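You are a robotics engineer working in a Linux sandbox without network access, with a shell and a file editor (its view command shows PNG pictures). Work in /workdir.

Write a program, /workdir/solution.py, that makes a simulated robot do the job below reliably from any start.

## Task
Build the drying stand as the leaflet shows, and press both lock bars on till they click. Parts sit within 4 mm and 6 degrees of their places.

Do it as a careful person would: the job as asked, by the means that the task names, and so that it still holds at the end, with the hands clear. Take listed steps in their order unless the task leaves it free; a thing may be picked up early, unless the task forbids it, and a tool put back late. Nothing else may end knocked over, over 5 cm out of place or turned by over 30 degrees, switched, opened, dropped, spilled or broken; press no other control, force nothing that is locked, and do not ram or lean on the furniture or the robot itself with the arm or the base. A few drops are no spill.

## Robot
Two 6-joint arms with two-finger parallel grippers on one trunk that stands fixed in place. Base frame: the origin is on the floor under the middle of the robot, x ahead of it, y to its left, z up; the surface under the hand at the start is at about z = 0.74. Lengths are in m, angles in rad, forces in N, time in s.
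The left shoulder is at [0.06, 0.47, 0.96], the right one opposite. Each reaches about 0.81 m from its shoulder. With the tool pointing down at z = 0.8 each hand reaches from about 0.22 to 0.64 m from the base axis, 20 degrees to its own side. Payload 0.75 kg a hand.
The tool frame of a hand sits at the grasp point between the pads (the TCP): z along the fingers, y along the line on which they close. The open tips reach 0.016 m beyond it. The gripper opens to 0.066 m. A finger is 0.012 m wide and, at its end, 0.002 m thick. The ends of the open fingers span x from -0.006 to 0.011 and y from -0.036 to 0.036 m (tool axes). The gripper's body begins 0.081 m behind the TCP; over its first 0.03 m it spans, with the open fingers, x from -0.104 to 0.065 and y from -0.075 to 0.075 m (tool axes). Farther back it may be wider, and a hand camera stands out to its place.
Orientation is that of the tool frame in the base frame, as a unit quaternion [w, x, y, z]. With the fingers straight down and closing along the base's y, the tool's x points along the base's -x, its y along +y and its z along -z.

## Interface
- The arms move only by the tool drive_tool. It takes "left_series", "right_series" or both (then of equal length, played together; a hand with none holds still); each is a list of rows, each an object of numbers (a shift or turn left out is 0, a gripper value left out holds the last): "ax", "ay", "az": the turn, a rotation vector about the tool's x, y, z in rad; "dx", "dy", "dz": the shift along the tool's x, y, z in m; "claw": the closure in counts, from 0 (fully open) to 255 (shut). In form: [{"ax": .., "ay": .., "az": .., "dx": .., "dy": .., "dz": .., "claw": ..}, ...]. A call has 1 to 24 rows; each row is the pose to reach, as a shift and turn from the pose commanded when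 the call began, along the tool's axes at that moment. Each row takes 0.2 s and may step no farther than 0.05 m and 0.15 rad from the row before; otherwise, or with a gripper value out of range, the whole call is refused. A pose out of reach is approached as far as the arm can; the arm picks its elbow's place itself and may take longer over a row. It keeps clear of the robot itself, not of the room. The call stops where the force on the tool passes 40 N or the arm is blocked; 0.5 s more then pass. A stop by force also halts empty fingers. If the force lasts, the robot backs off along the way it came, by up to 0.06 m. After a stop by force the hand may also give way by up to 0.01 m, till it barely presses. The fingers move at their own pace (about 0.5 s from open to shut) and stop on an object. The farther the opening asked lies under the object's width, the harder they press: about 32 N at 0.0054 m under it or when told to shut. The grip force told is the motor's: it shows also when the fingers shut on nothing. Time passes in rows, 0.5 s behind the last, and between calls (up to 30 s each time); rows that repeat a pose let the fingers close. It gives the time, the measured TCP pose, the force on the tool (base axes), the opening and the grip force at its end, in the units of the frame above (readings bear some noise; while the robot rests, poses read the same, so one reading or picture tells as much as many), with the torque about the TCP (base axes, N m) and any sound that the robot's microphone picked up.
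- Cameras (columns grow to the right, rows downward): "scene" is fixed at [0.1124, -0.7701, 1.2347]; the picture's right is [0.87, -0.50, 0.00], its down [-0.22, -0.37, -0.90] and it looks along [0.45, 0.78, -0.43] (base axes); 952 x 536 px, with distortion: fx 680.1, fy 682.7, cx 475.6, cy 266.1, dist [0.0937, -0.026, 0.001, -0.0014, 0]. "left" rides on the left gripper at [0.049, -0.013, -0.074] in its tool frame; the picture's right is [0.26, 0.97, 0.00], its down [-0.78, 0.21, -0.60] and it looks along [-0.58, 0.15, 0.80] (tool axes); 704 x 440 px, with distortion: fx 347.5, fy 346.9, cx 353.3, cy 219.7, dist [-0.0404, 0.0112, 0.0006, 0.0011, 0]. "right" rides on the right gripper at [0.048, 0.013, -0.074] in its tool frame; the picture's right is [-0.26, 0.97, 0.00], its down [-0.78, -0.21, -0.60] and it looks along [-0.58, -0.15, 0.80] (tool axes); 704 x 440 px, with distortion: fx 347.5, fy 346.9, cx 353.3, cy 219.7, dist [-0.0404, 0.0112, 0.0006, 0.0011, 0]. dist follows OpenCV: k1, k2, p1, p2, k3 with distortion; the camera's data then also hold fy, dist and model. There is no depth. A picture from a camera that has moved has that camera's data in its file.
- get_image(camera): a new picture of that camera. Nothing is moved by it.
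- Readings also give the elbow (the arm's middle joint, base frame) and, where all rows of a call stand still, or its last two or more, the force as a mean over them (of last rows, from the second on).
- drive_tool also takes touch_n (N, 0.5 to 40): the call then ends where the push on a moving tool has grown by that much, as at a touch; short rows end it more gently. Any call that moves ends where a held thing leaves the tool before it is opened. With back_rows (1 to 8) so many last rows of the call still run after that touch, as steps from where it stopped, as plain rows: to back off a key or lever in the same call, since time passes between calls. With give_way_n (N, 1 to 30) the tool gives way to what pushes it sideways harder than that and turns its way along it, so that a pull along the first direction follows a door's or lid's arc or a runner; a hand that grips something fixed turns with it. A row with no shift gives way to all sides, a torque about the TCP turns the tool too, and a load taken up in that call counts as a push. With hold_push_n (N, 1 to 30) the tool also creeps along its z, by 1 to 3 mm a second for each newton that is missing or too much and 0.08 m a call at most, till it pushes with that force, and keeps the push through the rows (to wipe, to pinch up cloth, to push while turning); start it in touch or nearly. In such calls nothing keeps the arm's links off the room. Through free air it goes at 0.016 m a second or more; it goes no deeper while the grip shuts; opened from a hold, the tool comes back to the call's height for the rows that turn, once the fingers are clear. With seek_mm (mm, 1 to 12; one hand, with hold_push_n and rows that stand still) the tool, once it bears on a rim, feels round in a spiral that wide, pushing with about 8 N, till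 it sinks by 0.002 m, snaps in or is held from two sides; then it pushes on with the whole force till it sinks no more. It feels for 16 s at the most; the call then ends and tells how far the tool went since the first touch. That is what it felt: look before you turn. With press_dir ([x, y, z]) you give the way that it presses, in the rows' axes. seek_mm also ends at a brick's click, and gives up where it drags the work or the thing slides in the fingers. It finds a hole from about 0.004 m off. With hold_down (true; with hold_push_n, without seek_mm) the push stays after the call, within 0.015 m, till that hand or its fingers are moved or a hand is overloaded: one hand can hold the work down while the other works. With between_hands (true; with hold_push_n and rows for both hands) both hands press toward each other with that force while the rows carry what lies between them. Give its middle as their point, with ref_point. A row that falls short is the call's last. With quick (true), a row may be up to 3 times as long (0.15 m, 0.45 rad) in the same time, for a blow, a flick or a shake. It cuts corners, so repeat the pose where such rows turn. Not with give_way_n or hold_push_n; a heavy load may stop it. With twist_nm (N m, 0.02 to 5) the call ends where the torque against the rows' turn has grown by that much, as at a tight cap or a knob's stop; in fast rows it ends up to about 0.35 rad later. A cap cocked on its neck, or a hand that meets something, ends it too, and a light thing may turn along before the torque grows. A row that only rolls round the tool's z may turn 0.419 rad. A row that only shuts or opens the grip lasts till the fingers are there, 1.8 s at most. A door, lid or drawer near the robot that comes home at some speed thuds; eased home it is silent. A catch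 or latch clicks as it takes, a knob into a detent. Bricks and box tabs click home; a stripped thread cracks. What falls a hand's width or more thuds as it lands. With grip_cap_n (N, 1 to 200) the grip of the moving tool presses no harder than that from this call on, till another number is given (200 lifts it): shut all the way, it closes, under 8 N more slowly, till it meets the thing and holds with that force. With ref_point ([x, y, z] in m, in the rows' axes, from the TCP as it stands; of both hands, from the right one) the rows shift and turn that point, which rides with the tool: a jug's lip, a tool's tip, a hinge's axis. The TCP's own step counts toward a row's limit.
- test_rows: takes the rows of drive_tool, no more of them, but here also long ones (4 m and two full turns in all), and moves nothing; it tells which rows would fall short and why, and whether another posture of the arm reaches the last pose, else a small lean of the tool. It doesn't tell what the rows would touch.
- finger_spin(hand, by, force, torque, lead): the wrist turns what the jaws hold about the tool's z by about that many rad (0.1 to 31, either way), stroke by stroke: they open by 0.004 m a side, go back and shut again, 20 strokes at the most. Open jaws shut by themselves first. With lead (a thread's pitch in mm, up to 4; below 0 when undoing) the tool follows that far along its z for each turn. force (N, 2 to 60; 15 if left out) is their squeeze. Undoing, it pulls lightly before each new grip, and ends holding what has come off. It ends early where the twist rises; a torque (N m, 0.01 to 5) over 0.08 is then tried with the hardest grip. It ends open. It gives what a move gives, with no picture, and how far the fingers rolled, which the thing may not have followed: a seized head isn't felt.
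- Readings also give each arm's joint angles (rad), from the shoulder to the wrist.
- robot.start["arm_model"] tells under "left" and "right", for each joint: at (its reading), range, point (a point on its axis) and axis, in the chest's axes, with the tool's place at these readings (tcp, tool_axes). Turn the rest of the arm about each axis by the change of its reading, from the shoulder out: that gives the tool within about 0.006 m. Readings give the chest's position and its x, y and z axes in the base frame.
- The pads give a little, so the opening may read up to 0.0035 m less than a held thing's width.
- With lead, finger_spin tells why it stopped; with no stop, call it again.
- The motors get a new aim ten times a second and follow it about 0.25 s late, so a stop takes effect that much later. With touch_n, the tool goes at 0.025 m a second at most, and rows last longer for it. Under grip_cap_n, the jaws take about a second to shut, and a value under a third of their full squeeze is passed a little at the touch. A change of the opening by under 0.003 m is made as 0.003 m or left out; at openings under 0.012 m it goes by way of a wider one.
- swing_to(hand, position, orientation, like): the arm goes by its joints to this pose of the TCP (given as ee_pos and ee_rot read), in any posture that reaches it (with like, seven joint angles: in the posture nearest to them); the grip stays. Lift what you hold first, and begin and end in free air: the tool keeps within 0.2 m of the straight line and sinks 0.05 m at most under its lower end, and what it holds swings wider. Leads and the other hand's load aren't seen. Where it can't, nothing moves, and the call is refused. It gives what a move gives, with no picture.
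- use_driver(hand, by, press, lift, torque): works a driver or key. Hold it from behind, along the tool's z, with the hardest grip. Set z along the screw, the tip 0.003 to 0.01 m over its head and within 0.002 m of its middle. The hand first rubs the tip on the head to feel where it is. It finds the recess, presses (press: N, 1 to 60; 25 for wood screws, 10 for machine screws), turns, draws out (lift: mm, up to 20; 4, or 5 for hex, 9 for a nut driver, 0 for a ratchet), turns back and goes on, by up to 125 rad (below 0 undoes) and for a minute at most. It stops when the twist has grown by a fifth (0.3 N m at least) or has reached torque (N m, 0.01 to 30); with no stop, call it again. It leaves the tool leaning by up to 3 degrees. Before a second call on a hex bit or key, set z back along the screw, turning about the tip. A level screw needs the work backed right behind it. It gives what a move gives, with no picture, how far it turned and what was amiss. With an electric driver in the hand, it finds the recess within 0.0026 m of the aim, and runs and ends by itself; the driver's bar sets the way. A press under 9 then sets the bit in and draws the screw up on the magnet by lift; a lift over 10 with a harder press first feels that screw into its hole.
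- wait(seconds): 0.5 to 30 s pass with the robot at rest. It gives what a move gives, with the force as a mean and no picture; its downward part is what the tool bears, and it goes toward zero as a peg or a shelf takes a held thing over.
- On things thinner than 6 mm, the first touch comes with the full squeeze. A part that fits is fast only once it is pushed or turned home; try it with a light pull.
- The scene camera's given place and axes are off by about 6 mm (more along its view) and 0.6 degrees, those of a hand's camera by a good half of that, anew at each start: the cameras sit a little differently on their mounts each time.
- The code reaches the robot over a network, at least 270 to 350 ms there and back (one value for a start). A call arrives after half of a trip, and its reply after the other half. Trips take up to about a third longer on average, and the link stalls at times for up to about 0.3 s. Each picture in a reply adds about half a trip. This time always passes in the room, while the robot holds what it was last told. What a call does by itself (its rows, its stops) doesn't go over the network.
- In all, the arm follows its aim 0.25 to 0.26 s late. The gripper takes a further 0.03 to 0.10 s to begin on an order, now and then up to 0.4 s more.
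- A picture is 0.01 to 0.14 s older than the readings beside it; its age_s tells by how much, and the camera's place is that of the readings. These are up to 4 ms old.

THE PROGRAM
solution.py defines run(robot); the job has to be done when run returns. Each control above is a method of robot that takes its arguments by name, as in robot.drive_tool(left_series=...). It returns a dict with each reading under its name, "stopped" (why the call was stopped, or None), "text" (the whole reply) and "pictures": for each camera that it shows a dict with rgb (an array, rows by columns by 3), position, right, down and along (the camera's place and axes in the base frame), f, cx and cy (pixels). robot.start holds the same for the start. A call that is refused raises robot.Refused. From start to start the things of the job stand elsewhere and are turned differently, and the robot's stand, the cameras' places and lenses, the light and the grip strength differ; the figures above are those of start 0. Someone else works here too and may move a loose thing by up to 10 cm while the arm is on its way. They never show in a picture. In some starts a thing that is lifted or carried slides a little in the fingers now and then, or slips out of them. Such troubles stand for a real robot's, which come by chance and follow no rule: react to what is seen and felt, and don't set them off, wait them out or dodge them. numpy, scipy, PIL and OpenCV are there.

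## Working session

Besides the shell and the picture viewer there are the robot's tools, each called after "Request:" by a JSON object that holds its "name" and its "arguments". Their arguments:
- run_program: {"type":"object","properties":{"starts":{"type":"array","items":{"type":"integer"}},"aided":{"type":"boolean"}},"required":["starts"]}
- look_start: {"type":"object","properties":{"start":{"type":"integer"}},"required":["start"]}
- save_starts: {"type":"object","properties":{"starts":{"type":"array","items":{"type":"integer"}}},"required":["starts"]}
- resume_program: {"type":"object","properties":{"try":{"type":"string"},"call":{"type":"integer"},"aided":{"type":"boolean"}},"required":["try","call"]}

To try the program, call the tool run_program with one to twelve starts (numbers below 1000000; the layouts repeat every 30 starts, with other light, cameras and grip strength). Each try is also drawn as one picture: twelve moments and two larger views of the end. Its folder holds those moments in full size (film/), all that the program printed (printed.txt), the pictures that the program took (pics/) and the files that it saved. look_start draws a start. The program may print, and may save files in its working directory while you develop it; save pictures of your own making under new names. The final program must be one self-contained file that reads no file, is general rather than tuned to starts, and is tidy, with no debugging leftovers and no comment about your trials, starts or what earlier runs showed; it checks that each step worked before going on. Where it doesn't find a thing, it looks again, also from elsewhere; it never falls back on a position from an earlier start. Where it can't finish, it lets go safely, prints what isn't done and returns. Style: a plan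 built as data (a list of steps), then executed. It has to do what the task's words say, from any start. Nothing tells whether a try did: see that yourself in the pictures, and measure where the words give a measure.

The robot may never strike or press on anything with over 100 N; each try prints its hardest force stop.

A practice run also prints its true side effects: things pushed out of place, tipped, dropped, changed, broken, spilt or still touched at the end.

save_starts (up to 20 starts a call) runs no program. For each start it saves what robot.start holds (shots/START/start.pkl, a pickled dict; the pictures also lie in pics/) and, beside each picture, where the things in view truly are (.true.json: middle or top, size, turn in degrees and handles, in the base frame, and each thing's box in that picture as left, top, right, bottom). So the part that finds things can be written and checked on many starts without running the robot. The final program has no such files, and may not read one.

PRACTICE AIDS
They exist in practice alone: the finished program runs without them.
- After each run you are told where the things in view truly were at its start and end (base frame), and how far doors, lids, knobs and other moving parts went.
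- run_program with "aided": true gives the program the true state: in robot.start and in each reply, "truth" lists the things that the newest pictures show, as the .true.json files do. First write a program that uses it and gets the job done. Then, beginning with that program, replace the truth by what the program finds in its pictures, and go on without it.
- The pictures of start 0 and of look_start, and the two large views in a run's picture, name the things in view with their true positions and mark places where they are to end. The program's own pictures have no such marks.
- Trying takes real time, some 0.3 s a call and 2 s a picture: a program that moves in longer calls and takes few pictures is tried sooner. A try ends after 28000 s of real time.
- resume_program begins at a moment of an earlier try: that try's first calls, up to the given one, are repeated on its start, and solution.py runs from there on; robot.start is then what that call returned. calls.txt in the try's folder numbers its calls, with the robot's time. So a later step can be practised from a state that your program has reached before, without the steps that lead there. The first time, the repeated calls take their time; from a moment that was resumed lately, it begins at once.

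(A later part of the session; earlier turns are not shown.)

```bash
cd /workdir/dev; cat src/b_shapes.py src/c_filter.py
```

```text
# --------------------------------------------------------------------------
# The parts' shapes
# --------------------------------------------------------------------------

BOARD = np.array([390, 560, 6]) * MM
BASE = np.array([240, 132, 24]) * MM
TRAY = np.array([160, 110, 12]) * MM
HANDLE = np.array([40, 10, 28]) * MM
BAR = np.array([16, 130, 14]) * MM
SLOT_X = 100 * MM
RECESS_DEPTH = 4 * MM
UPRIGHT_THICK = 12 * MM
STEM_WIDTH = 44 * MM
UPRIGHT_TOP = 158 * MM
PEG_HEIGHT = 7 * MM
NOTCH_Z = 144 * MM
NOTCH_Y = np.array([-48, -16, 16, 48]) * MM
RAIL_RADIUS = 5 * MM
KNOB_RADIUS = 8 * MM
SAMPLE_STEP = 1.5 * MM
PROBE_STEP = 12 * MM


def rectangle(length, width, radius=0.0):
    """Counter-clockwise outline, with rounded corners if a radius is given."""
    points = []
    for quarter, signs in enumerate([(1, 1), (-1, 1), (-1, -1), (1, -1)]):
        centre = np.multiply(signs, [length / 2 - radius, width / 2 - radius])
        for angle in (quarter + np.linspace(0, 1, 4 if radius else 1)) * np.pi / 2:
            points.append(centre + radius * np.array([np.cos(angle), np.sin(angle)]))
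    return np.array(points)


def lift(outline, height):
    return np.c_[outline, np.full(len(outline), height)]


def along(start, end, spacing=SAMPLE_STEP):
    count = max(1, round(np.linalg.norm(end - start) / spacing))
    return start + np.outer((np.arange(count) + 0.5) / count, end - start)


def thinning_rank(count):
    """Numbers in [0, 1) such that those below any bound lie evenly spread."""
    return np.arange(count) * 0.6180339887 % 1


class Shape:
    """Edge samples, rods and convex solids of a rigid thing, in its own axes.

    An edge sample holds its point, its tangent, the normals of the two faces
    that meet there and a vector across each of these faces.
    """

    def __init__(self, colour=None, margin=0.0):
        self.colour = colour
        self.margin = margin
        self.edges = np.zeros((0, 6, 3))
        self.is_rim = np.zeros(0, bool)
        self.rods, self.solids = [], []
        self.planes = np.zeros((0, 12, 4))
        self.vertices = np.zeros((0, 3))
        self.probes = np.zeros((0, 3))
        self.middle, self.radius = np.zeros(3), 0.0

    def edge(self, start, end, normals, across, rim=False):
        rest = [unit(end - start), *normals, *across]
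        samples = np.array([[point, *rest] for point in along(start, end)])
        self.edges = np.concatenate([self.edges, samples])
        self.is_rim = np.r_[self.is_rim, np.full(len(samples), rim)]

    def solid(self, points):
        self.solids.append(points)
        hull = ConvexHull(points)
        planes = hull.equations.round(6)
        self.planes = np.concatenate([self.planes, [np.resize(np.unique(planes, axis=0), (12, 4))]])
        self.vertices = np.concatenate([self.vertices, points])
        self.middle = (self.vertices.min(0) + self.vertices.max(0)) / 2
        self.radius = np.linalg.norm(self.vertices - self.middle, axis=1).max()
        probes = [self.probes, points]
        for face, neighbours in enumerate(hull.neighbors):
            for corner, other in enumerate(neighbours):
                if face < other and (planes[face] != planes[other]).any():
                    start, end = points[np.delete(hull.simplices[face], corner)]
                    count = int(min(np.linalg.norm(end - start) / PROBE_STEP, 12))
                    probes.append(np.linspace(start, end, count + 2)[1:-1])
        self.probes = np.concatenate(probes)
        return self

    def box(self, xs, ys, zs, frame=IDENTITY):
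        """A solid between bounds given in mm."""
        return self.solid(apply(frame, np.array(list(itertools.product(xs, ys, zs))) * MM))

    def distance(self, points):
        """A lower bound of the points' distances to the solids; negative within."""
        planes = self.planes.transpose(1, 0, 2)
        heights = np.tensordot(planes[..., :3], points, (2, -1))
        return (heights + planes[..., 3].reshape(planes.shape[:2] + (1,) * (points.ndim - 1))).max(0).min(0)

    def slab(self, outline, low, high, frame=IDENTITY):
        return self.solid(apply(frame, np.r_[lift(outline, low), lift(outline, high)]))

    def prism(self, outline, low, high, frame=IDENTITY):
        axis = frame[:3, 2]
        rise = axis * (high - low)
        ring = apply(frame, lift(outline, low))
        for before, start, end in zip(np.roll(ring, 1, 0), ring, np.roll(ring, -1, 0)):
            out, out_before = unit(np.cross([end - start, start - before], axis))
            across = -out * min(30 * MM, np.ptp(ring @ out))
            self.edge(start, end, (-axis, out), (across, rise))
            self.edge(start + rise, end + rise, (axis, out), (across, -rise))
            if out @ out_before < 0.75:
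                self.edge(start, start + rise, (out_before, out), (before - start, end - start))
        return self

    def block(self, size, radius=0.0, low=0.0):
        self.prism(rectangle(*size[:2], radius), low, size[2])
        return self.slab(rectangle(*size[:2], radius)[[0, 3, 4, 7, 8, 11, 12, 15] if radius else ...], low, size[2])

    def pocket(self, outline, height, depth):
        ring = lift(outline, height)
        for start, end in zip(ring, np.roll(ring, -1, 0)):
            out = unit(np.cross(end - start, UP))
            self.edge(start, end, (UP, -out), (out * 10 * MM, -UP * depth), rim=True)

    def rod(self, start, end, radius):
        """A cylinder along x."""
        self.rods.append((start, end, radius))
        angles = np.arange(8) * np.pi / 4
        return self.slab(radius * np.c_[np.cos(angles), np.sin(angles)], start, end, turn("y", np.pi / 2))

    def outline(self, eye):
        """The edges that face an eye, as columns: point, tangent, vector across
        the face within, across the face beyond, difference of their normals,
        whether the shape ends there, and a rank for thinning."""
        point, tangent, normal_a, normal_b, across_a, across_b = self.edges.transpose(1, 0, 2)
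        sees_a, sees_b = dot(normal_a, eye - point) > 0, dot(normal_b, eye - point) > 0
        both = (sees_a & sees_b)[:, None]
        columns = [point, tangent, np.where(sees_a[:, None], across_a, across_b), across_b * both,
                   np.where(self.is_rim[:, None], normal_a, (normal_a - normal_b) * both),
                   ~both[:, 0] & ~self.is_rim, thinning_rank(len(point))]
        parts = [[column[sees_a | sees_b] for column in columns]]
        axis = np.array([1.0, 0.0, 0.0])
        radial = eye * [0, 1, 1]
        toward, side = unit(radial), unit(np.cross(axis, radial))
        for start, end, radius in self.rods:
            near = min(radius / (np.linalg.norm(radial) + 1e-9), 0.9)
            lines = []
            for sign in (1, -1):
                out = radius * (near * toward + sign * np.sqrt(1 - near ** 2) * side)
                lines.append((along(axis * start, axis * end) + out, axis, -2 * out))
            if start * end > 0:
                tip = max(start, end, key=abs)
                bulge = -toward if (eye[0] - tip) * tip > 0 else toward
                for angle in np.linspace(-0.9, 0.9, 9):
                    out = np.cos(angle) * bulge + np.sin(angle) * side
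                    rim = axis * tip + (radius - 1.0 * MM) * out
                    lines.append((rim[None], np.cross(axis, out), -axis * np.sign(tip) * (end - start)))
            for points, direction, across in lines:
                zero = np.zeros_like(points)
                parts.append([points, zero + direction, zero + across, zero, zero,
                              np.ones(len(points), bool), thinning_rank(len(points))])
        return [np.concatenate(column) for column in zip(*parts)]


def base_shape():
    shape = Shape("wood").block(BASE, 8 * MM)
    for side in (1, -1):
        shape.pocket(rectangle(13 * MM, 45 * MM) + [side * SLOT_X, 0], BASE[2], BASE[2])
    return shape


def tray_shape():
    shape = Shape("teal").block(TRAY, 8 * MM)
    return shape.slab(rectangle(*HANDLE[:2]), 0, HANDLE[2])


def upright_shape():
    half = [(22, 0), (22, 106), (65, 130), (65, 158)]
    for notch in (48, 16):
        half += [(notch + 8, 158), (notch + 5.5, 155), (notch + 5.5, 144),
                 (notch - 5.5, 144), (notch - 5.5, 155), (notch - 8, 158)]
    frame = turn("y", np.pi / 2) @ turn("z", np.pi / 2)
    faces = (-UPRIGHT_THICK / 2, UPRIGHT_THICK / 2, frame)

    def mirrored(points):
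        return np.r_[points, np.multiply(points, [-1, 1])[::-1]] * MM

    shape = Shape("white").prism(mirrored(half), *faces)
    shape.slab(mirrored(half[:2]), *faces).slab(mirrored(half[1:3] + [(65, 144)]), *faces)
    for middle, width in [(0, 21), (32, 21), (-32, 21), (59.25, 11.5), (-59.25, 11.5)]:
        shape.slab((rectangle(width, 14) + [middle, 150]) * MM, *faces)
    return shape


def rail_shape():
    shape = Shape("wood").rod(-110 * MM, 110 * MM, RAIL_RADIUS)
    return shape.rod(110 * MM, 122 * MM, KNOB_RADIUS).rod(-122 * MM, -110 * MM, KNOB_RADIUS)


def board_shape():
    faces = (rectangle(*BOARD[:2]), -BOARD[2], 0.0)
    return Shape("grey").prism(*faces).slab(*faces)


def finger_shape(side):
    """One finger in the tool's axes, as it stands with the gripper shut."""
    flip = np.array([1, side, 1]) * MM
    tip_front, tip_back, tip_outer = np.array([(7.5, 0.8, 16), (-2.5, 0.8, 16), (7.5, 1.1, 16)]) * flip
    back, outer = np.array([(-20, 5.07, -40), (19.3, 24.5, -40)]) * flip
    shape = Shape("dark", margin=1.5 * MM)
    pad, ahead, wide = np.array([0.0, -side, 0.0]), np.array([1.0, 0.0, 0.0]), 10 * MM
    shape.edge(tip_front, tip_back, (pad, UP), (-UP * wide, -pad * wide))
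    shape.edge(tip_back, 0.3 * tip_back + 0.7 * back, (pad, -ahead), (ahead * wide, -pad * wide))
    shape.edge(tip_outer, 0.4 * tip_outer + 0.6 * outer, (ahead, UP), (pad * wide, -ahead * wide))
    shape.solid(np.array([(7.5, 0.8, 16), (-2.5, 0.8, 16), (7.5, 2, 16), (-2.5, 2, 16),
                          (20, 2, -43), (-21, 5, -43), (20, 25, -43), (-21, 25, -43)]) * flip)
    knuckle = [(20, -43), (28, -49), (32, -56), (31, -63), (20, -82), (-20, -82), (-21, -43)]
    return shape.solid(np.array([(x, y, z) for x, z in knuckle for y in (3, 25)]) * flip)


def hand_shape(mount):
    """The gripper's body, with its camera and the bracket on its back, in the tool's axes."""
    shape = Shape(margin=4 * MM).box((-35, 40), (-62, 62), (-105, -79)).box((-35, 35), (-35, 35), (-225, -105))
    shape.box((-13, 13), (-13, 13), (-20, 0), mount)
    return shape.box((-22, 55), (-22, 22), (-30, 1), shift(-82.5 * MM, 0, -104.5 * MM) @ turn("y", 25 * DEG))


def link_shapes():
    return [Shape(margin=8 * MM).box(xs, (-35, 35), (-30, 320)) for xs in [(-70, 30), (-28, 28)]]


def trunk_shape():
    shape = Shape(margin=5 * MM).box((-300, 185), (-600, 600), (0, 835))
    return shape.box((0, 125), (405, 535), (835, 1000)).box((0, 125), (-535, -405), (835, 1000))


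def surroundings_shape():
    """The table, and the room left to the leaflet behind the board and to what lies beside it."""
    shape = Shape().box((-300, 700), (-900, 900), (-200, -6))
    shape.box((-150, 400), (365, 900), (-6, 115)).box((-150, 400), (-900, -420), (-6, 60))
    leaflet = [(222, -6), (380, 275), (700, 275), (700, -6)]
    return shape.solid(np.array([(x, y, z) for x, z in leaflet for y in (-400, 400)]) * MM)


SHAPES = {"base": base_shape(), "tray": tray_shape(), "upright": upright_shape(), "rail": rail_shape(),
          "bar": Shape("teal").block(BAR), "board": board_shape()}


# --------------------------------------------------------------------------
# The filter: a tree of frames with uncertain poses
# --------------------------------------------------------------------------

class Belief:
    """Mean and covariance of all frames' deviations from their nominal poses."""

    def __init__(self):
        self.mean = np.zeros(0)
        self.cov = np.zeros((0, 0))

    @property
    def state(self):
        return self.mean.copy(), self.cov.copy()

    @state.setter
    def state(self, state):
        self.mean, self.cov = state[0].copy(), state[1].copy()

    def extend(self, covariance):
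        count = len(covariance)
        block = slice(len(self.mean), len(self.mean) + count)
        self.mean = np.pad(self.mean, (0, count))
        self.cov = np.pad(self.cov, (0, count))
        self.cov[block, block] = covariance
        return block

    def substitute(self, block, rows):
        """Makes a block's errors the given linear function of all errors."""
        change = np.eye(len(self.mean))
        change[block] = rows
        self.cov = change @ self.cov @ change.T

    def measure(self, rows, misses, variances):
        gain = self.cov @ rows.T @ np.linalg.inv(rows @ self.cov @ rows.T + np.diag(variances))
        self.mean = self.mean + gain @ misses
        self.cov = self.cov - gain @ rows @ self.cov
        self.cov = (self.cov + self.cov.T) / 2


class Frame:
    """A frame in its parent (or the world): nominal pose times an estimated twist."""

    def __init__(self, belief, nominal, covariance=np.zeros((0, 0)), parent=None, shape=None):
        self.belief = belief
        self.nominal = nominal
        self.parent = parent
        self.shape = shape
        self.block = belief.extend(covariance)
        self.basis = np.eye(6, len(covariance))

    @property
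    def local(self):
        return self.nominal @ from_twist(self.basis @ self.belief.mean[self.block])

    @property
    def pose(self):
        return self.parent.pose @ self.local if self.parent else self.local

    def jacobian(self):
        """The frame's twist about the world's origin for each entry of the belief."""
        rows = self.parent.jacobian() if self.parent else np.zeros((6, len(self.belief.mean)))
        rows[:, self.block] += adjoint(self.pose) @ self.basis
        return rows

    def rows(self, other=None):
        """The same along its own axes, against another frame."""
        return adjoint(invert(self.pose)) @ (self.jacobian() - (other.jacobian() if other else 0))

    def doubt(self, other=None):
        rows = self.rows(other)
        return rows @ self.belief.cov @ rows.T

    def attach(self, parent):
        """Rides with another parent from now on."""
        pose = self.pose
        self.belief.substitute(self.block, self.rows(parent))
        self.parent = parent
        self.put(pose)

    def put(self, pose, covariance=None):
        """Sets the pose; with a covariance, all that was known of it is forgotten."""
        self.nominal = invert(self.parent.pose) @ pose if self.parent else pose
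        self.belief.mean[self.block] = 0
        if covariance is not None:
            self.belief.substitute(self.block, 0)
            self.loosen(covariance)

    def loosen(self, covariance):
        self.belief.cov[self.block, self.block] += covariance
```

```bash
cd /workdir/dev; cat src/d_vision.py src/e_kin.py
```

```text
# --------------------------------------------------------------------------
# Pictures, and matching outlines to them
# --------------------------------------------------------------------------

COLOUR_AXES = np.array([[0.4, 0.4, 0.2], [1.2, -1.2, 0.0], [0.5, 0.5, -1.0]], np.float32)
BOARD_TINT = np.array([0.86, 1.0, 1.11])


class Picture:
    """A picture with its lens, its camera's frame and how well each pixel fits each colour."""

    def __init__(self, data, camera):
        self.camera = camera
        self.focal = np.array([data["f"], data.get("fy", data["f"])])
        self.centre = np.array([data["cx"], data["cy"]])
        self.dist = np.array(data.get("dist", np.zeros(5)), float)
        self.rgb = cv2.GaussianBlur(np.asarray(data["rgb"], np.float32), (0, 0), 0.7)
        self.size = np.array(self.rgb.shape[1::-1])
        self.colours = {}

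    def classify(self, grey):
        """Colour maps, balanced by the colour that the board has in this picture."""
        balanced = self.rgb * (80 * BOARD_TINT / grey).astype(np.float32)
        red, green, blue = cv2.split(balanced)
        high, low = np.maximum(np.maximum(red, green), blue), np.minimum(np.minimum(red, green), blue)
        teal = step(((green - red) / (green + 15) - np.interp(green, [90, 170], [0.27, 0.14]).astype(np.float32)) / 0.025)
        warmth = (red - blue) / (high + 15)
        self.colours = {
            "teal": teal,
            "wood": step((warmth - 0.22) / 0.04) * step(((red - green) / (red + 15) - 0.06) / 0.02),
            "white": step((low - 105) / 8) * step((0.14 - (high - low) / (high + 1)) / 0.02),
            "grey": step((-0.06 - warmth) / 0.025) * (1 - teal) * step((high - 45) / 5) * step((140 - high) / 8),
            "dark": step((52 - high) / 5) * step((16 - high + low) / 3),
        }

    def project(self, points, pose=None):
        """Pixels of world points, and their depths."""
        seen = apply(invert(self.camera.pose if pose is None else pose), points)
        depth = seen[..., 2]
        x, y = np.moveaxis(seen[..., :2] / np.maximum(depth, 1e-3)[..., None], -1, 0)
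        k1, k2, p1, p2, k3 = self.dist
        square = np.minimum(x * x + y * y, 2.0)
        radial = 1 + square * (k1 + square * (k2 + square * k3))
        bent = np.stack([x * radial + 2 * p1 * x * y + p2 * (square + 2 * x * x),
                         y * radial + p1 * (square + 2 * y * y) + 2 * p2 * x * y], -1)
        return bent * self.focal + self.centre, depth

    def slopes(self, points):
        """Pixels of world points, and how they change as the points shift."""
        pixels, depth = self.project(points[:, None] + np.r_[np.zeros((1, 3)), np.eye(3) * 1e-5])
        return pixels[:, 0], (pixels[:, 1:] - pixels[:, :1]).transpose(0, 2, 1) / 1e-5, depth[:, 0]

    def holds(self, pixels, border=4):
        return ((pixels > border) & (pixels < self.size - 1 - border)).all(-1)


def sample(image, pixels):
    """Interpolated values at a two-dimensional array of pixels; zero outside."""
    return cv2.remap(image, np.clip(pixels, -9, 9999).astype(np.float32), None, cv2.INTER_LINEAR)


def hidden(points, eye, things):
    """Which points have a solid between them and the eye."""
    blocked = np.zeros(len(points), bool)
    for thing in things:
        shape, into = thing.shape, invert(thing.pose)
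        starts, end = apply(into, points), apply(into, eye)
        passes = np.linalg.norm(np.cross(unit(starts - end), shape.middle - end), axis=1)
        near = ~blocked & (passes < shape.radius + shape.margin)
        if not near.any():
            continue
        normals, offsets = shape.planes[..., :3], shape.planes[..., 3] - shape.margin + 0.3 * MM
        first = np.tensordot(starts[near], normals, (1, 2)) + offsets
        rate = normals @ end + offsets - first
        share = -first / np.where(np.abs(rate) < 1e-9, 1e-9, rate)
        enter = np.where(rate <= -1e-9, share, 0).max(-1)
        leave = np.where(rate > -1e-9, share, 1).min(-1)
        blocked[near] = (np.maximum(enter, 0) < np.minimum(leave, 1)).any(-1)
    return blocked


class Sighting:
    """The edges of one thing that one picture should show."""

    def __init__(self, picture, thing, solids, border=4, spacing=4.0):
        self.picture, self.thing = picture, thing
        pose, eye = thing.pose, picture.camera.pose[:3, 3]
        point, tangent, within, beyond, shade, ends, rank = thing.shape.outline(apply(invert(pose), eye))
        pixels, slopes, depth = picture.slopes(apply(pose, point))
        slopes = slopes @ pose[:3, :3]
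        run = np.einsum("nij,nj->ni", slopes, tangent)
        across = np.einsum("ni,nij->nj", unit(run[:, ::-1] * [1, -1]), slopes)
        width_in, width_out = np.abs(dot(across, within)), np.abs(dot(across, beyond))
        keep = (depth > 10 * MM) & picture.holds(pixels, border)
        keep &= rank * spacing < np.linalg.norm(run, axis=1) * SAMPLE_STEP
        keep &= np.maximum(width_in, width_out) > 3.0
        others = [solid for solid in solids if solid is not thing] + ([] if thing.shape.margin else [thing])
        keep[keep] = ~hidden(apply(pose, point[keep]), eye, others)
        # A face seen edge-on merges with its neighbour's edge.
        sliver = np.where(beyond.any(1), np.minimum(width_in, width_out), np.inf) <= 3.0
        swap = (sliver & (width_out > width_in))[:, None]
        self.points, self.tangents = point[keep], tangent[keep]
        self.within = np.where(swap, beyond, within)[keep]
        self.ends = (ends | sliver)[keep]
        self.brighter = np.where(sliver, 0, shade @ pose[2, :3])[keep]
        self.trust = np.where(sliver, 1 / (1 + 0.3 * np.minimum(width_in, width_out) ** 2), 1)[keep]
        self.found = np.zeros(len(self.points))

    def __len__(self):
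        return len(self.points)

    def lay_out(self):
        """Pixels, outward normals and pixel motion for a twist in the thing's axes."""
        pose = self.thing.pose
        pixels, slopes, _ = self.picture.slopes(apply(pose, self.points))
        slopes = slopes @ pose[:3, :3]
        normals = unit(np.einsum("nij,nj->ni", slopes, self.tangents)[:, ::-1] * [1, -1])
        normals *= -np.sign(np.einsum("ni,nij,nj->n", normals, slopes, self.within))[:, None]
        return pixels, normals, np.concatenate([slopes, np.cross(self.points[:, None], slopes)], -1)

    def match(self, width):
        """Looks across each edge sample, about a width of pixels far, for the edge.
        Gives the information matrix and vector for the thing's twist."""
        pixels, normals, motion = self.lay_out()
        reach = int(np.ceil(2.5 * width)) + 3
        offsets = np.arange(-reach, reach + 1.0)
        line = pixels[:, None] + offsets[None, :, None] * normals[:, None]
        side = (normals[:, ::-1] * [1.3, -1.3])[:, None]
        rgb = sum(sample(self.picture.rgb, line + k * side) for k in (-1, 0, 1)) / 3
        colour = sample(self.picture.colours[self.thing.shape.colour], line)
        change = (rgb[:, 2:] - rgb[:, :-2]) @ COLOUR_AXES.T
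        strength = np.linalg.norm(change, axis=-1)
        before, middle, after = strength[:, :-2], strength[:, 1:-1], strength[:, 2:]
        peak = (middle >= before) & (middle > after) & self.picture.holds(line[:, 2:-2], 2)
        place = offsets[2:-2] + np.clip(0.5 * (after - before) / (2 * middle - before - after + 1e-6), -0.5, 0.5)
        contrast = middle / (rgb[:, 2:-2].mean(-1) + 30)
        inside, outside = colour[:, :-4], colour[:, 4:]
        darkens = change[:, 1:-1, 0] * self.brighter[:, None] < 0.25 * middle
        fits = np.where(self.ends[:, None], (0.15 + 0.85 * inside) * (1 - 0.7 * outside),
                        (0.15 + 0.85 * np.maximum(inside, outside)) * np.where(darkens, 1, 0.1))
        quality = peak * fits * contrast ** 3 / (contrast ** 3 + 0.1 ** 3)
        score = quality * np.exp(-0.5 * (place / width) ** 2)
        rows = np.arange(len(self))
        best = (score * np.sqrt(contrast)).argmax(1)
        miss, score = place[rows, best], score[rows, best]
        self.found = score / (score + 0.12)
        weight = self.found * self.trust * np.minimum(contrast[rows, best] / 0.2, 1) / max(width, 1.2) ** 2
        # The last column lets a bright or dark outline swell as a whole.
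        slope = np.c_[np.einsum("ni,nij->nj", normals, motion), np.where(self.ends, 1, np.sign(self.brighter.round(1)))]
        matrix, vector = slope.T @ (slope * weight[:, None]), slope.T @ (weight * miss)
        swell = matrix[:6, 6] / (matrix[6, 6] + 1 / 0.35 ** 2)
        matrix, vector = matrix[:6, :6] - np.outer(swell, matrix[6, :6]), vector[:6] - swell * vector[6]
        # Errors that all samples share do not average out.
        damping = 1 / (1 + weight.sum() / 60)
        return matrix * damping, vector * damping


def search(belief, sightings, rows, rng):
    """Moves the belief, along what the given rows leave open, to where the
    colours within and beyond the outlines agree best with the pictures."""
    covariance = rows @ belief.cov @ rows.T + 1e-12 * np.eye(len(rows))
    modes = belief.cov @ rows.T @ np.linalg.inv(np.linalg.cholesky(covariance)).T
    layers = []
    for sighting in sightings:
        pixels, normals, motion = (array[sighting.ends] for array in sighting.lay_out())
        if len(pixels) > 5:
            pick = slice(None, None, 1 + len(pixels) // 90)
            moves = motion[pick] @ sighting.thing.rows(sighting.picture.camera) @ modes
            layers.append((sighting.picture.colours[sighting.thing.shape.colour], pixels[pick], normals[pick], moves))
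    if not layers:
        return
    moves = np.concatenate([layer[3].reshape(-1, len(rows)) for layer in layers])
    best, scatter = np.zeros(len(rows)), np.eye(len(rows)) * 1.5
    for count in [1500] + [400] * 7:
        width = np.sqrt(dot(moves @ scatter, moves).mean())
        if width < 2.0:
            break
        tries = rng.multivariate_normal(best, scatter, count, method="cholesky")
        tries[0] = best
        score = -0.5 * dot(tries, tries)
        for colour, pixels, normals, motion in layers:
            moved = pixels + np.tensordot(tries, motion, (1, 2))
            for gap in (2.0, np.clip(0.5 * width, 3.0, 9.0)):
                within, beyond = sample(colour, moved - gap * normals), sample(colour, moved + gap * normals)
                score += 0.5 * (within * (1.2 - beyond) - 0.2 * beyond).sum(1)
        elite = tries[np.argsort(-score)[:25]]
        best, scatter = elite[0], np.cov(elite.T) * 1.2 + 1e-9 * np.eye(len(rows))
    seen = np.linalg.inv(np.eye(len(rows)) + moves.T @ moves / len(moves) * 10)
    belief.mean = belief.mean + modes @ best
    belief.cov = belief.cov - modes @ (np.eye(len(rows)) - seen) @ modes.T


def refine(belief, prior, sightings, widths):
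    """Iterated Kalman update from a prior (mean, covariance) by the edges."""
    mean, covariance = prior
    posterior = covariance
    for width in widths:
        matrix, vector = np.zeros_like(covariance), np.zeros_like(mean)
        for sighting in sightings:
            part, pull = sighting.match(width)
            rows = sighting.thing.rows(sighting.picture.camera)
            matrix += rows.T @ part @ rows
            vector += rows.T @ pull
        posterior = np.linalg.solve(np.eye(len(mean)) + covariance @ matrix, covariance)
        belief.mean = mean + posterior @ (vector + matrix @ (belief.mean - mean))
    belief.cov = (posterior + posterior.T) / 2


# --------------------------------------------------------------------------
# The arms' geometry and reading errors
# --------------------------------------------------------------------------

UPPER_ARM, FOREARM, WRIST_TO_TCP = 0.30585, 0.3, 0.1997
ELBOW_CRANK = 0.19595
JOINT_LOW = np.array([-3.05, -1.81, 0.035, -3.05, -1.83, -2.96])
JOINT_HIGH = np.array([3.05, 1.22, 3.1, 3.05, 2.19, 2.96])
WIDEST_GAP = 66 * MM
TIP = shift(2.5 * MM, 0, 16 * MM)
DOWN = turn("y", np.pi)
WORK_MIDDLE = shift(0.4, 0, 0.9)


def camera_pose(position, right, along):
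    pose = shift(*position)
    forward = unit(np.array(along, float))
    down = unit(np.cross(forward, right))
    pose[:3, :3] = np.c_[np.cross(down, forward), down, forward]
    return pose


class Chain:
    """Kinematics of one arm, elbow up and wrist bent forward; side is 1 on the right."""

    def __init__(self, side):
        self.side = side
        self.shoulder = np.array([0.06, -0.47 * side, 0.96])

    def links(self, joints):
        """Poses of the upper arm, the forearm, the wrist and the tool."""
        waist, shoulder, elbow, roll, bend, spin = np.moveaxis(joints, -1, 0)
        upper = shift(*self.shoulder) @ turn("z", self.side * waist) @ turn("y", shoulder + ELBOW_CRANK)
        fore = upper @ shift(z=UPPER_ARM) @ turn("y", elbow - ELBOW_CRANK)
        wrist = fore @ shift(z=FOREARM) @ turn("z", self.side * roll) @ turn("y", bend)
        return upper, fore, wrist, wrist @ shift(z=WRIST_TO_TCP) @ turn("z", self.side * spin)

    def tool(self, joints):
        return self.links(joints)[3]

    def axes(self, joints):
        upper, fore, wrist, tool = (link[:3] for link in self.links(joints))
        points = np.array([upper[:, 3]] * 2 + [fore[:, 3]] + [wrist[:, 3]] * 3 + [tool[:, 3]])
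        return points, np.array([self.side * UP, upper[:, 1], upper[:, 1],
                                 self.side * fore[:, 2], wrist[:, 1], self.side * tool[:, 2]])

    def jacobian(self, joints):
        """Motion of the TCP along the world's axes for each joint."""
        points, axes = self.axes(joints)
        return np.r_[np.cross(axes, points[6] - points[:6]).T, axes.T]

    def load(self, joints):
        """Torques of the arm's own weight."""
        points, axes = self.axes(joints)
        torques = np.zeros(6)
        for mass, link, share in [(0.8, 2, 0.65), (0.75, 3, 0.65), (0.7, 6, 0.4)]:
            centre = points[link - 1] + share * (points[link] - points[link - 1])
            torques[:link] += dot(np.cross(centre - points[:link], -9.81 * mass * UP), axes[:link])
        return torques

    def solve(self, poses):
        """Joint angles for tool poses, and their strain: infinite where out of reach."""
        x, y, z = np.moveaxis(poses[..., :3, 3] - WRIST_TO_TCP * poses[..., :3, 2] - self.shoulder, -1, 0)
        span, slope = np.sqrt(x * x + y * y + z * z), np.arctan2(np.hypot(x, y), z)
        inner, outer = (np.arccos(np.clip((near ** 2 + span ** 2 - far ** 2) / (2 * near * span), -1, 1))
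                        for near, far in [(UPPER_ARM, FOREARM), (FOREARM, UPPER_ARM)])
        rest = turn("y", -slope - outer) @ turn("z", -np.arctan2(y, x)) @ poses
        bend = np.arccos(np.clip(rest[..., 2, 2], -1, 1))
        joints = np.stack([self.side * np.arctan2(y, x), slope - inner - ELBOW_CRANK, inner + outer + ELBOW_CRANK,
                           self.side * np.arctan2(rest[..., 1, 2], rest[..., 0, 2]), bend,
                           self.side * np.arctan2(rest[..., 2, 1], -rest[..., 2, 0])], -1)
        room = np.minimum(joints - JOINT_LOW, JOINT_HIGH - joints).min(-1)
        strain = (np.interp(span, [0.52, 0.565, 0.594], [0, 0.5, 3]) + np.interp(bend, [0.15, 0.35, 0.7], [3, 0.5, 0])
                  + np.interp(room, [0.05, 0.3], [3, 0]))
        return joints, np.where((span < 0.594) & (bend > 0.15) & (room > 0.05), strain, np.inf)


class Linkage(Frame):
    """The tool's frame in the arm's root; its unknowns are the joints' reading errors."""

    def __init__(self, belief, chain, root):
        super().__init__(belief, invert(root.nominal), np.eye(6) * 0.03 ** 2, root)
        self.chain = chain
        self.joints = np.zeros(6)
        self.cached = None, None

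    @property
    def errors(self):
        return self.belief.mean[self.block]

    @property
    def local(self):
        joints = self.joints + self.errors
        if self.cached[0] != joints.tobytes():
            self.cached = joints.tobytes(), self.nominal @ self.chain.tool(joints)
        return self.cached[1]

    def read(self, joints):
        self.joints = joints
        into_tool = np.kron(np.eye(2), self.local[:3, :3].T)
        self.basis = into_tool @ self.chain.jacobian(joints + self.errors)


class ArmModel:
    """Where an arm's links, fingers and camera truly are, given its readings."""

    WOBBLE = spread(0.7, 0.15)

    def __init__(self, belief, name):
        side = 1 if name == "right" else -1
        self.name, self.belief, self.chain = name, belief, Chain(side)
        self.root = Frame(belief, WORK_MIDDLE, spread(20, 1.7))
        self.linkage = Linkage(belief, self.chain, self.root)
        mount = camera_pose([0.0483, side * 0.013, -0.0738], [-side * 0.2564, 0.9666, 0], [-0.5762, -side * 0.153, 0.8028])
        self.flange = Frame(belief, IDENTITY, spread(1.0, 0.3), self.linkage)
        self.hand = Frame(belief, IDENTITY, self.WOBBLE, self.flange, hand_shape(mount))
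        self.camera = Frame(belief, mount, spread(np.array([2.5, 2.5, 3.5]), 0.3), self.hand)
        self.fingers = [Frame(belief, IDENTITY, parent=self.hand, shape=finger_shape(sign)) for sign in (1, -1)]
        self.links = [Frame(belief, IDENTITY, parent=self.root, shape=shape) for shape in link_shapes()]
        self.bodies = [*self.links, self.hand, *self.fingers]
        self.gap = WIDEST_GAP
        # Over the table, the errors of root and joints nearly cancel at the fingertips.
        self.linkage.read(self.chain.solve(shift(0.4, -0.15 * side, 0.87) @ DOWN)[0])
        belief.measure(self.hand.rows()[:3], np.zeros(3), np.full(3, (6 * MM) ** 2))

    @property
    def joints(self):
        return self.linkage.joints

    def set_joints(self, joints):
        """Takes a reading; what the error model leaves out fades with the way travelled."""
        kept = np.exp(-np.linalg.norm(joints - self.joints) / 1.0)
        block = self.hand.block
        self.belief.mean[block] *= kept
        self.belief.cov[block] *= kept
        self.belief.cov[:, block] *= kept
        self.hand.loosen((1 - kept ** 2) * self.WOBBLE)
        self.linkage.read(joints)
        for link, pose in zip(self.links, self.chain.links(joints + self.linkage.errors)):
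            link.nominal = self.linkage.nominal @ pose

    def set_gap(self, gap):
        self.gap = gap
        for finger, sign in zip(self.fingers, (1, -1)):
            finger.nominal = shift(y=sign * gap / 2)

    def solve(self, poses):
        """The readings at which the hand truly has these poses, and their strain."""
        tools = poses @ invert(self.flange.local @ self.hand.local)
        joints, strain = self.chain.solve(self.root.nominal @ invert(self.root.pose) @ tools)
        return joints - self.linkage.errors, strain

    def poses(self, joints, gap):
        """True poses of the arm's bodies at these readings."""
        root = self.root.pose @ self.linkage.nominal
        upper, fore, _, tool = (root @ link for link in self.chain.links(joints + self.linkage.errors))
        hand = tool @ (self.flange.local @ self.hand.local)
        return [upper, fore, hand, hand @ shift(y=gap / 2), hand @ shift(y=-gap / 2)]
```

```bash
cd /workdir/dev; cat src/f_world.py src/g_space.py
```

```text
# --------------------------------------------------------------------------
# The world: finding things and keeping track of them
# --------------------------------------------------------------------------

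KIT = {"base": 1, "tray": 1, "upright": 2, "bar": 2, "rail": 4}
LYING = {"board": IDENTITY, "base": IDENTITY, "tray": IDENTITY, "bar": turn("z", np.pi / 2), "rail": shift(z=8 * MM),
         "upright": shift(-88 * MM, 0, UPRIGHT_THICK / 2) @ turn("y", np.pi / 2)}
BOARD_Z = TABLE_Z + BOARD[2]
WELL_SEEN, POORLY_SEEN = 0.58, 0.42


def support(sightings, thing):
    """The share of a thing's edges that were found, and how many were looked for."""
    found = np.concatenate([[], *(sighting.found for sighting in sightings if sighting.thing is thing)])
    return found.sum() / max(len(found), 1), len(found)


def flanks(sightings, thing):
    """The same for the edges across each of its two level axes, on either side of its middle."""
    found, count = np.zeros(4), np.zeros(4)
    level = np.sort(np.argsort(np.abs(thing.pose[2, :3]))[:2])
    for sighting in sightings:
        if sighting.thing is thing:
            _, normals, motion = sighting.lay_out()
            axis = np.abs(np.einsum("ni,nij->nj", normals, motion[..., level])).argmax(1)
            beyond = (sighting.points - thing.shape.middle)[np.arange(len(axis)), level[axis]] > 0
            found += np.bincount(2 * axis + beyond, sighting.found, 4)
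            count += np.bincount(2 * axis + beyond, minlength=4)
    return found / np.maximum(count, 1), count


def footprint(shape, pose, cell):
    """A shape seen from above, on a grid that is centred on the world's origin."""
    half = int(np.abs(apply(pose, shape.vertices)[:, :2]).max() / cell) + 8
    mask = np.zeros((2 * half + 1,) * 2, np.uint8)
    for solid in shape.solids:
        corners = (apply(pose, solid)[:, 1::-1] / cell + half) * 16
        cv2.fillConvexPoly(mask, cv2.convexHull(corners.round().astype(np.int32)), 1, shift=4)
    return mask


class Thing(Frame):
    def __init__(self, belief, kind):
        super().__init__(belief, IDENTITY, spread(0, 0), shape=SHAPES[kind])
        self.kind = kind
        self.found = False
        self.holder = None

    def unsettle(self, millimetres, angle):
        """Allows for its having slid and turned on whatever it lies on."""
        rise = {"board": 0.0, "rail": 0.3}.get(self.kind, 0.06)
        self.loosen(own_axes(self.pose, spread(millimetres * np.array([1, 1, rise]), angle * np.array([rise, rise, 1]))))


class World:
    def __init__(self):
        self.belief = Belief()
        self.rng = np.random.default_rng(0)
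        self.arms = {name: ArmModel(self.belief, name) for name in ("left", "right")}
        self.greys = {}
        self.board = Thing(self.belief, "board")
        self.board.put(shift(0.47, 0, BOARD_Z))
        self.parts = [Thing(self.belief, kind) for kind, count in KIT.items() for _ in range(count)]
        self.base = self.parts[0]
        self.trunk = Frame(self.belief, IDENTITY, shape=trunk_shape())
        self.surroundings = Frame(self.belief, IDENTITY, parent=self.board, shape=surroundings_shape())

    def known(self):
        return [thing for thing in [self.board, *self.parts] if thing.found]

    def lost(self, *kinds):
        return [thing for thing in [self.board, *self.parts] if thing.kind in kinds and not thing.found]

    def screens(self, picture):
        """All that may hide something in a picture."""
        bodies = [body for arm in self.arms.values() for body in arm.bodies if body is not picture.camera.parent]
        return [self.trunk, *bodies, *(part for part in self.parts if part.found)]

    def develop(self, arm, data):
        """Makes a Picture whose colours are balanced on the board."""
        picture = Picture(data, arm.camera)
        points = apply(self.board.pose, (self.rng.random((900, 3)) - 0.5) * BOARD * [1, 1, 0])
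        pixels, depth = picture.project(points)
        shown = picture.holds(pixels) & (depth > 0) & ~hidden(points, picture.camera.pose[:3, 3], self.screens(picture))
        colours = sample(picture.rgb, pixels[None])[0][shown]
        tint = colours / BOARD_TINT
        colours = colours[(np.ptp(tint, axis=1) < 0.25 * tint[:, 1]) & (tint[:, 1] > 35) & (tint[:, 1] < 150)]
        if len(colours) > 20:
            self.greys[arm] = np.quantile(colours, 0.6, axis=0)
        picture.classify(self.greys.get(arm, 80 * BOARD_TINT))
        return picture

    def sight(self, pictures, things):
        sightings = [Sighting(picture, thing, self.screens(picture)) for picture in pictures for thing in things]
        return [sighting for sighting in sightings if len(sighting) > 5]

    def aim_camera(self, arm, picture):
        """Finds how a hand's camera sits on its mount from the fingers in its picture."""
        prior = self.belief.state
        search(self.belief, self.sight([picture], arm.fingers), arm.camera.rows(arm.hand), self.rng)
        refine(self.belief, prior, self.sight([picture], arm.fingers), (4, 2, 1.2))

    def align(self, pictures, things):
        """One update of the belief by the edges of these things."""
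        belief, prior = self.belief, self.belief.state
        sightings = self.sight(pictures, things)
        for picture in pictures:
            landmarks = [each for each in sightings if each.picture is picture and not each.thing.holder]
            if len(landmarks) > 1:
                search(belief, landmarks, picture.camera.rows(max(landmarks, key=len).thing), self.rng)
        for thing in things:
            own = [sighting for sighting in sightings if sighting.thing is thing]
            if own:
                search(belief, own, thing.rows(max(own, key=len).picture.camera), self.rng)
        refine(belief, prior, sightings, (3.5, 2))
        sightings = self.sight(pictures, things)
        refine(belief, prior, sightings, (2, 1.2))
        return sightings

    def absorb(self, pictures):
        """Updates the belief by new pictures. A part that is not where it was
        believed to be is looked for nearby, and failing that counts as lost."""
        prior, things = self.belief.state, self.known()
        sightings = self.align(pictures, things)
        doubtful = {}
        for part in self.parts:
            (share, count), (shares, counts) = support(sightings, part), flanks(sightings, part)
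            if count and not part.holder and (share < WELL_SEEN or (shares[counts > 8] < 0.15).any()):
                doubtful[part] = share, count
        if not doubtful:
            return sightings
        self.belief.state = prior
        sightings = self.align(pictures, [thing for thing in things if thing not in doubtful])
        for part, (share, count) in doubtful.items():
            prior = self.belief.state
            part.unsettle(10, 5)
            moved = self.align(pictures, [part])
            if count > 40 and support(moved, part)[0] > max(share + 0.12, WELL_SEEN) and not self.overlaps(part):
                sightings += moved
                continue
            self.belief.state = prior
            if share > POORLY_SEEN:
                sightings += self.align(pictures, [part])
            elif count > 60 and share < 0.25:
                part.found = False
        return sightings

    def overlaps(self, part):
        core = apply(part.pose, np.array([solid.mean(0) for solid in part.shape.solids]))
        return any(other.shape.distance(apply(invert(other.pose), core)).min() < 0
                   for other in self.parts if other.found and other is not part and "base" not in (part.kind, other.kind))

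    def colour_map(self, picture, kind, grid):
        """From above: how much each spot of a level grid looks like a lying
        thing of this kind (above zero) or unlike it (below); zero where unseen."""
        shape = SHAPES[kind]
        heights = apply(LYING[kind], shape.vertices)[:, 2]
        heights = [heights.mean()] if kind == "rail" else [heights.min(), min(heights.max(), 14 * MM)]
        looks = 1.0
        for height in heights:
            pixels, depth = picture.project(grid + height * UP)
            looks = np.minimum(looks, sample(picture.colours[shape.colour], pixels))
        if kind == "rail":
            light = sample(picture.rgb[..., 0].copy(), pixels)
            disc = cv2.getStructuringElement(cv2.MORPH_ELLIPSE, (13, 13))
            looks *= np.clip(cv2.morphologyEx(light, cv2.MORPH_TOPHAT, disc) / (light + 10) / 0.15, 0, 1)
        coarse = grid[1::3, 1::3] + heights[-1] * UP
        blocked = hidden(coarse.reshape(-1, 3), picture.camera.pose[:3, 3], self.screens(picture))
        seen = cv2.resize(blocked.reshape(coarse.shape[:2]).astype(np.float32), grid.shape[1::-1]) == 0
        seen &= picture.holds(pixels) & (depth > 0)
        if kind == "base":
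            seen &= (np.abs(apply(invert(self.board.pose), grid)[..., :2]) < BOARD[:2] / 2).all(-1)
        return ((looks - 0.4) * seen).astype(np.float32)

    def candidates(self, picture, kind, level):
        """Likely poses of a lying thing, the best first."""
        cell = {"board": 6, "rail": 2, "bar": 2}.get(kind, 3) * MM
        xs, ys = (np.arange(-reach, reach, cell) for reach in ((0.4, 0.55) if kind == "board" else (0.26, 0.42)))
        grid = np.stack(np.broadcast_arrays(xs[:, None], ys, level), -1) + self.board.pose[:3, 3]
        looks = self.colour_map(picture, kind, grid)
        best, best_yaw = np.zeros_like(looks), np.zeros_like(looks)
        for yaw in degrees(np.arange(-90, 270 if kind == "upright" else 90, 2.5 if kind == "rail" else 6)):
            within = footprint(SHAPES[kind], turn("z", yaw) @ LYING[kind], cell)
            around = cv2.dilate(within, np.ones((3, 3)), iterations=4) - cv2.dilate(within, np.ones((3, 3)))
            kernel = (within / within.sum() - around / around.sum()).astype(np.float32)
            score = cv2.filter2D(looks, -1, kernel, borderType=cv2.BORDER_CONSTANT)
            best_yaw[score > best] = yaw
            best = np.maximum(best, score)
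        length, width = np.ptp(apply(LYING[kind], SHAPES[kind].vertices), axis=0)[:2] / cell
        poses = []
        while best.max() > 0.15 and len(poses) < 8:
            row, column = np.unravel_index(best.argmax(), best.shape)
            yaw = float(best_yaw[row, column])
            poses.append(shift(*grid[row, column]) @ turn("z", yaw) @ LYING[kind])
            cv2.ellipse(best, (int(column), int(row)), (int(0.6 * width), int(0.4 * length)), -yaw / DEG, 0, 360, 0, -1)
        return poses

    def confirm(self, picture, thing, pose):
        """Takes a lost thing to be near this pose if all its flanks show there."""
        prior = self.belief.state
        before = thing.pose
        thing.parent = None
        thing.put(pose, spread(0, 0))
        thing.unsettle(10, 5)
        sightings = self.align([picture], [thing])
        (share, count), (shares, counts) = support(sightings, thing), flanks(sightings, thing)
        shown = counts >= 4
        enough = shown[:2].any() and shown[2:].any() and (thing is self.board or shown.sum() >= 3 + (thing.kind == "rail"))
        thing.found = enough and share > 0.5 and count > 30 and shares[shown].min() > 0.3 and not self.overlaps(thing)
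        thing.note = share, shares, counts
        if not thing.found:
            self.belief.state = prior
            thing.put(before)
        return thing.found

    def detect(self, picture):
        """Looks all over a picture for the things that are lost."""
        for kind in ["board", *KIT]:
            if self.lost(kind) and (self.board.found or kind == "board"):
                for pose in self.candidates(picture, kind, 0.0):
                    if self.lost(kind):
                        self.confirm(picture, self.lost(kind)[0], pose)


# --------------------------------------------------------------------------
# Free space: clearances, routes and viewpoints
# --------------------------------------------------------------------------

PARKED = np.array([0.45, -0.25, 1.75, 0.0, 1.35, 0.45])
TRAVEL_CLEARANCE = 22 * MM
GAZE = turn("x", -12 * DEG)


def separation(shape, poses, obstacle):
    """The gap between a shape at each of some poses and an obstacle, up to 6 cm."""
    other, slack = obstacle.shape, shape.margin + obstacle.shape.margin
    relative = invert(obstacle.pose) @ poses
    gaps = np.full(len(poses), 0.06)
    near = other.distance(apply(relative, shape.middle[None]))[:, 0] - shape.radius - slack < 0.06
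    if near.any():
        gaps[near] = np.minimum(other.distance(apply(relative[near], shape.probes)).min(1),
                                shape.distance(apply(invert(relative[near]), other.probes)).min(1)) - slack
    return gaps


def joint_path(chain, start, end, stride=30 * MM):
    """Evenly spaced joint angles after the start, in steps that fit a row."""
    tools = chain.tool(np.linspace(start, end, 9))
    distance, angle = np.max([apart(*pair) for pair in zip(tools, tools[1:])], 0) * 8
    return np.linspace(start, end, int(max(distance / stride, angle / 0.11)) + 2)[1:]


class Body:
    """A shape at a given pose."""

    def __init__(self, shape, pose):
        self.shape, self.pose = shape, pose


class Space:
    """The room that one arm has, with what it carries (a shape and its pose in the hand)."""

    def __init__(self, arm, obstacles, gap, load=None):
        self.arm, self.obstacles, self.gap, self.load = arm, obstacles, gap, load

    def clearance(self, joints, enough=-np.inf):
        """The least gap at each row of joint angles; ends early at one below enough."""
        joints = np.atleast_2d(joints)
        movers = list(zip([body.shape for body in self.arm.bodies], self.arm.poses(joints, self.gap)))[1:]
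        if self.load:
            movers.append((self.load.shape, movers[1][1] @ self.load.pose))
        least = np.full(len(joints), 0.06)
        for (shape, poses), obstacle in itertools.product(movers[::-1], self.obstacles):
            least = np.minimum(least, separation(shape, poses, obstacle))
            if (least < enough).any():
                break
        return least

    def allows(self, joints, margin=0.0):
        return (self.clearance(joints, margin) >= margin).all()

    def route(self, start, goal):
        """Joint angles along a free way, raising the arm where needed; None without one."""
        chain = self.arm.chain
        ends = chain.tool(np.array([start, goal]))[:, :3, 3]
        at_ends = np.minimum(self.clearance([start, goal]), TRAVEL_CLEARANCE) - 3 * MM

        def raised(joints, angle):
            return np.clip(joints + angle * np.array([0, -1, 0.15, 0, 0.3, 0]), JOINT_LOW + 0.05, JOINT_HIGH - 0.05)

        ways = [[start, raised(start, up), raised(goal, down), goal]
                for up, down in itertools.product([0, 0.1, 0.22, 0.4, 0.6], repeat=2)]
        ways += [way[:2] + [PARKED] + way[2:] for way in ways]
        for way in sorted(ways, key=lambda way: np.linalg.norm(np.diff(way, axis=0)[:, :3], axis=1).sum()):
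            legs = [joint_path(chain, *leg) for leg in zip(way, way[1:]) if np.abs(leg[0] - leg[1]).max() > 1e-6]
            path = np.concatenate(legs) if legs else goal[None]
            away = np.linalg.norm(chain.tool(path)[:, None, :3, 3] - ends, axis=2)
            if self.allows(path, np.minimum((at_ends + 0.15 * away).min(1), TRAVEL_CLEARANCE)):
                return path
        return None


def viewpoints(arm, target, distances, elevations):
    """Joint angles at which the hand's camera faces a point, and their strain."""
    cameras = products(shift(*target), turn("z", degrees(np.arange(0, 360, 20))), turn("y", np.pi / 2 + degrees(elevations)),
                       shift(z=-np.array(distances)), turn("z", degrees(np.arange(0, 360, 30))), GAZE)
    joints, strain = arm.solve(cameras @ invert(arm.camera.local))
    return joints[strain < 1.5], strain[strain < 1.5]
```

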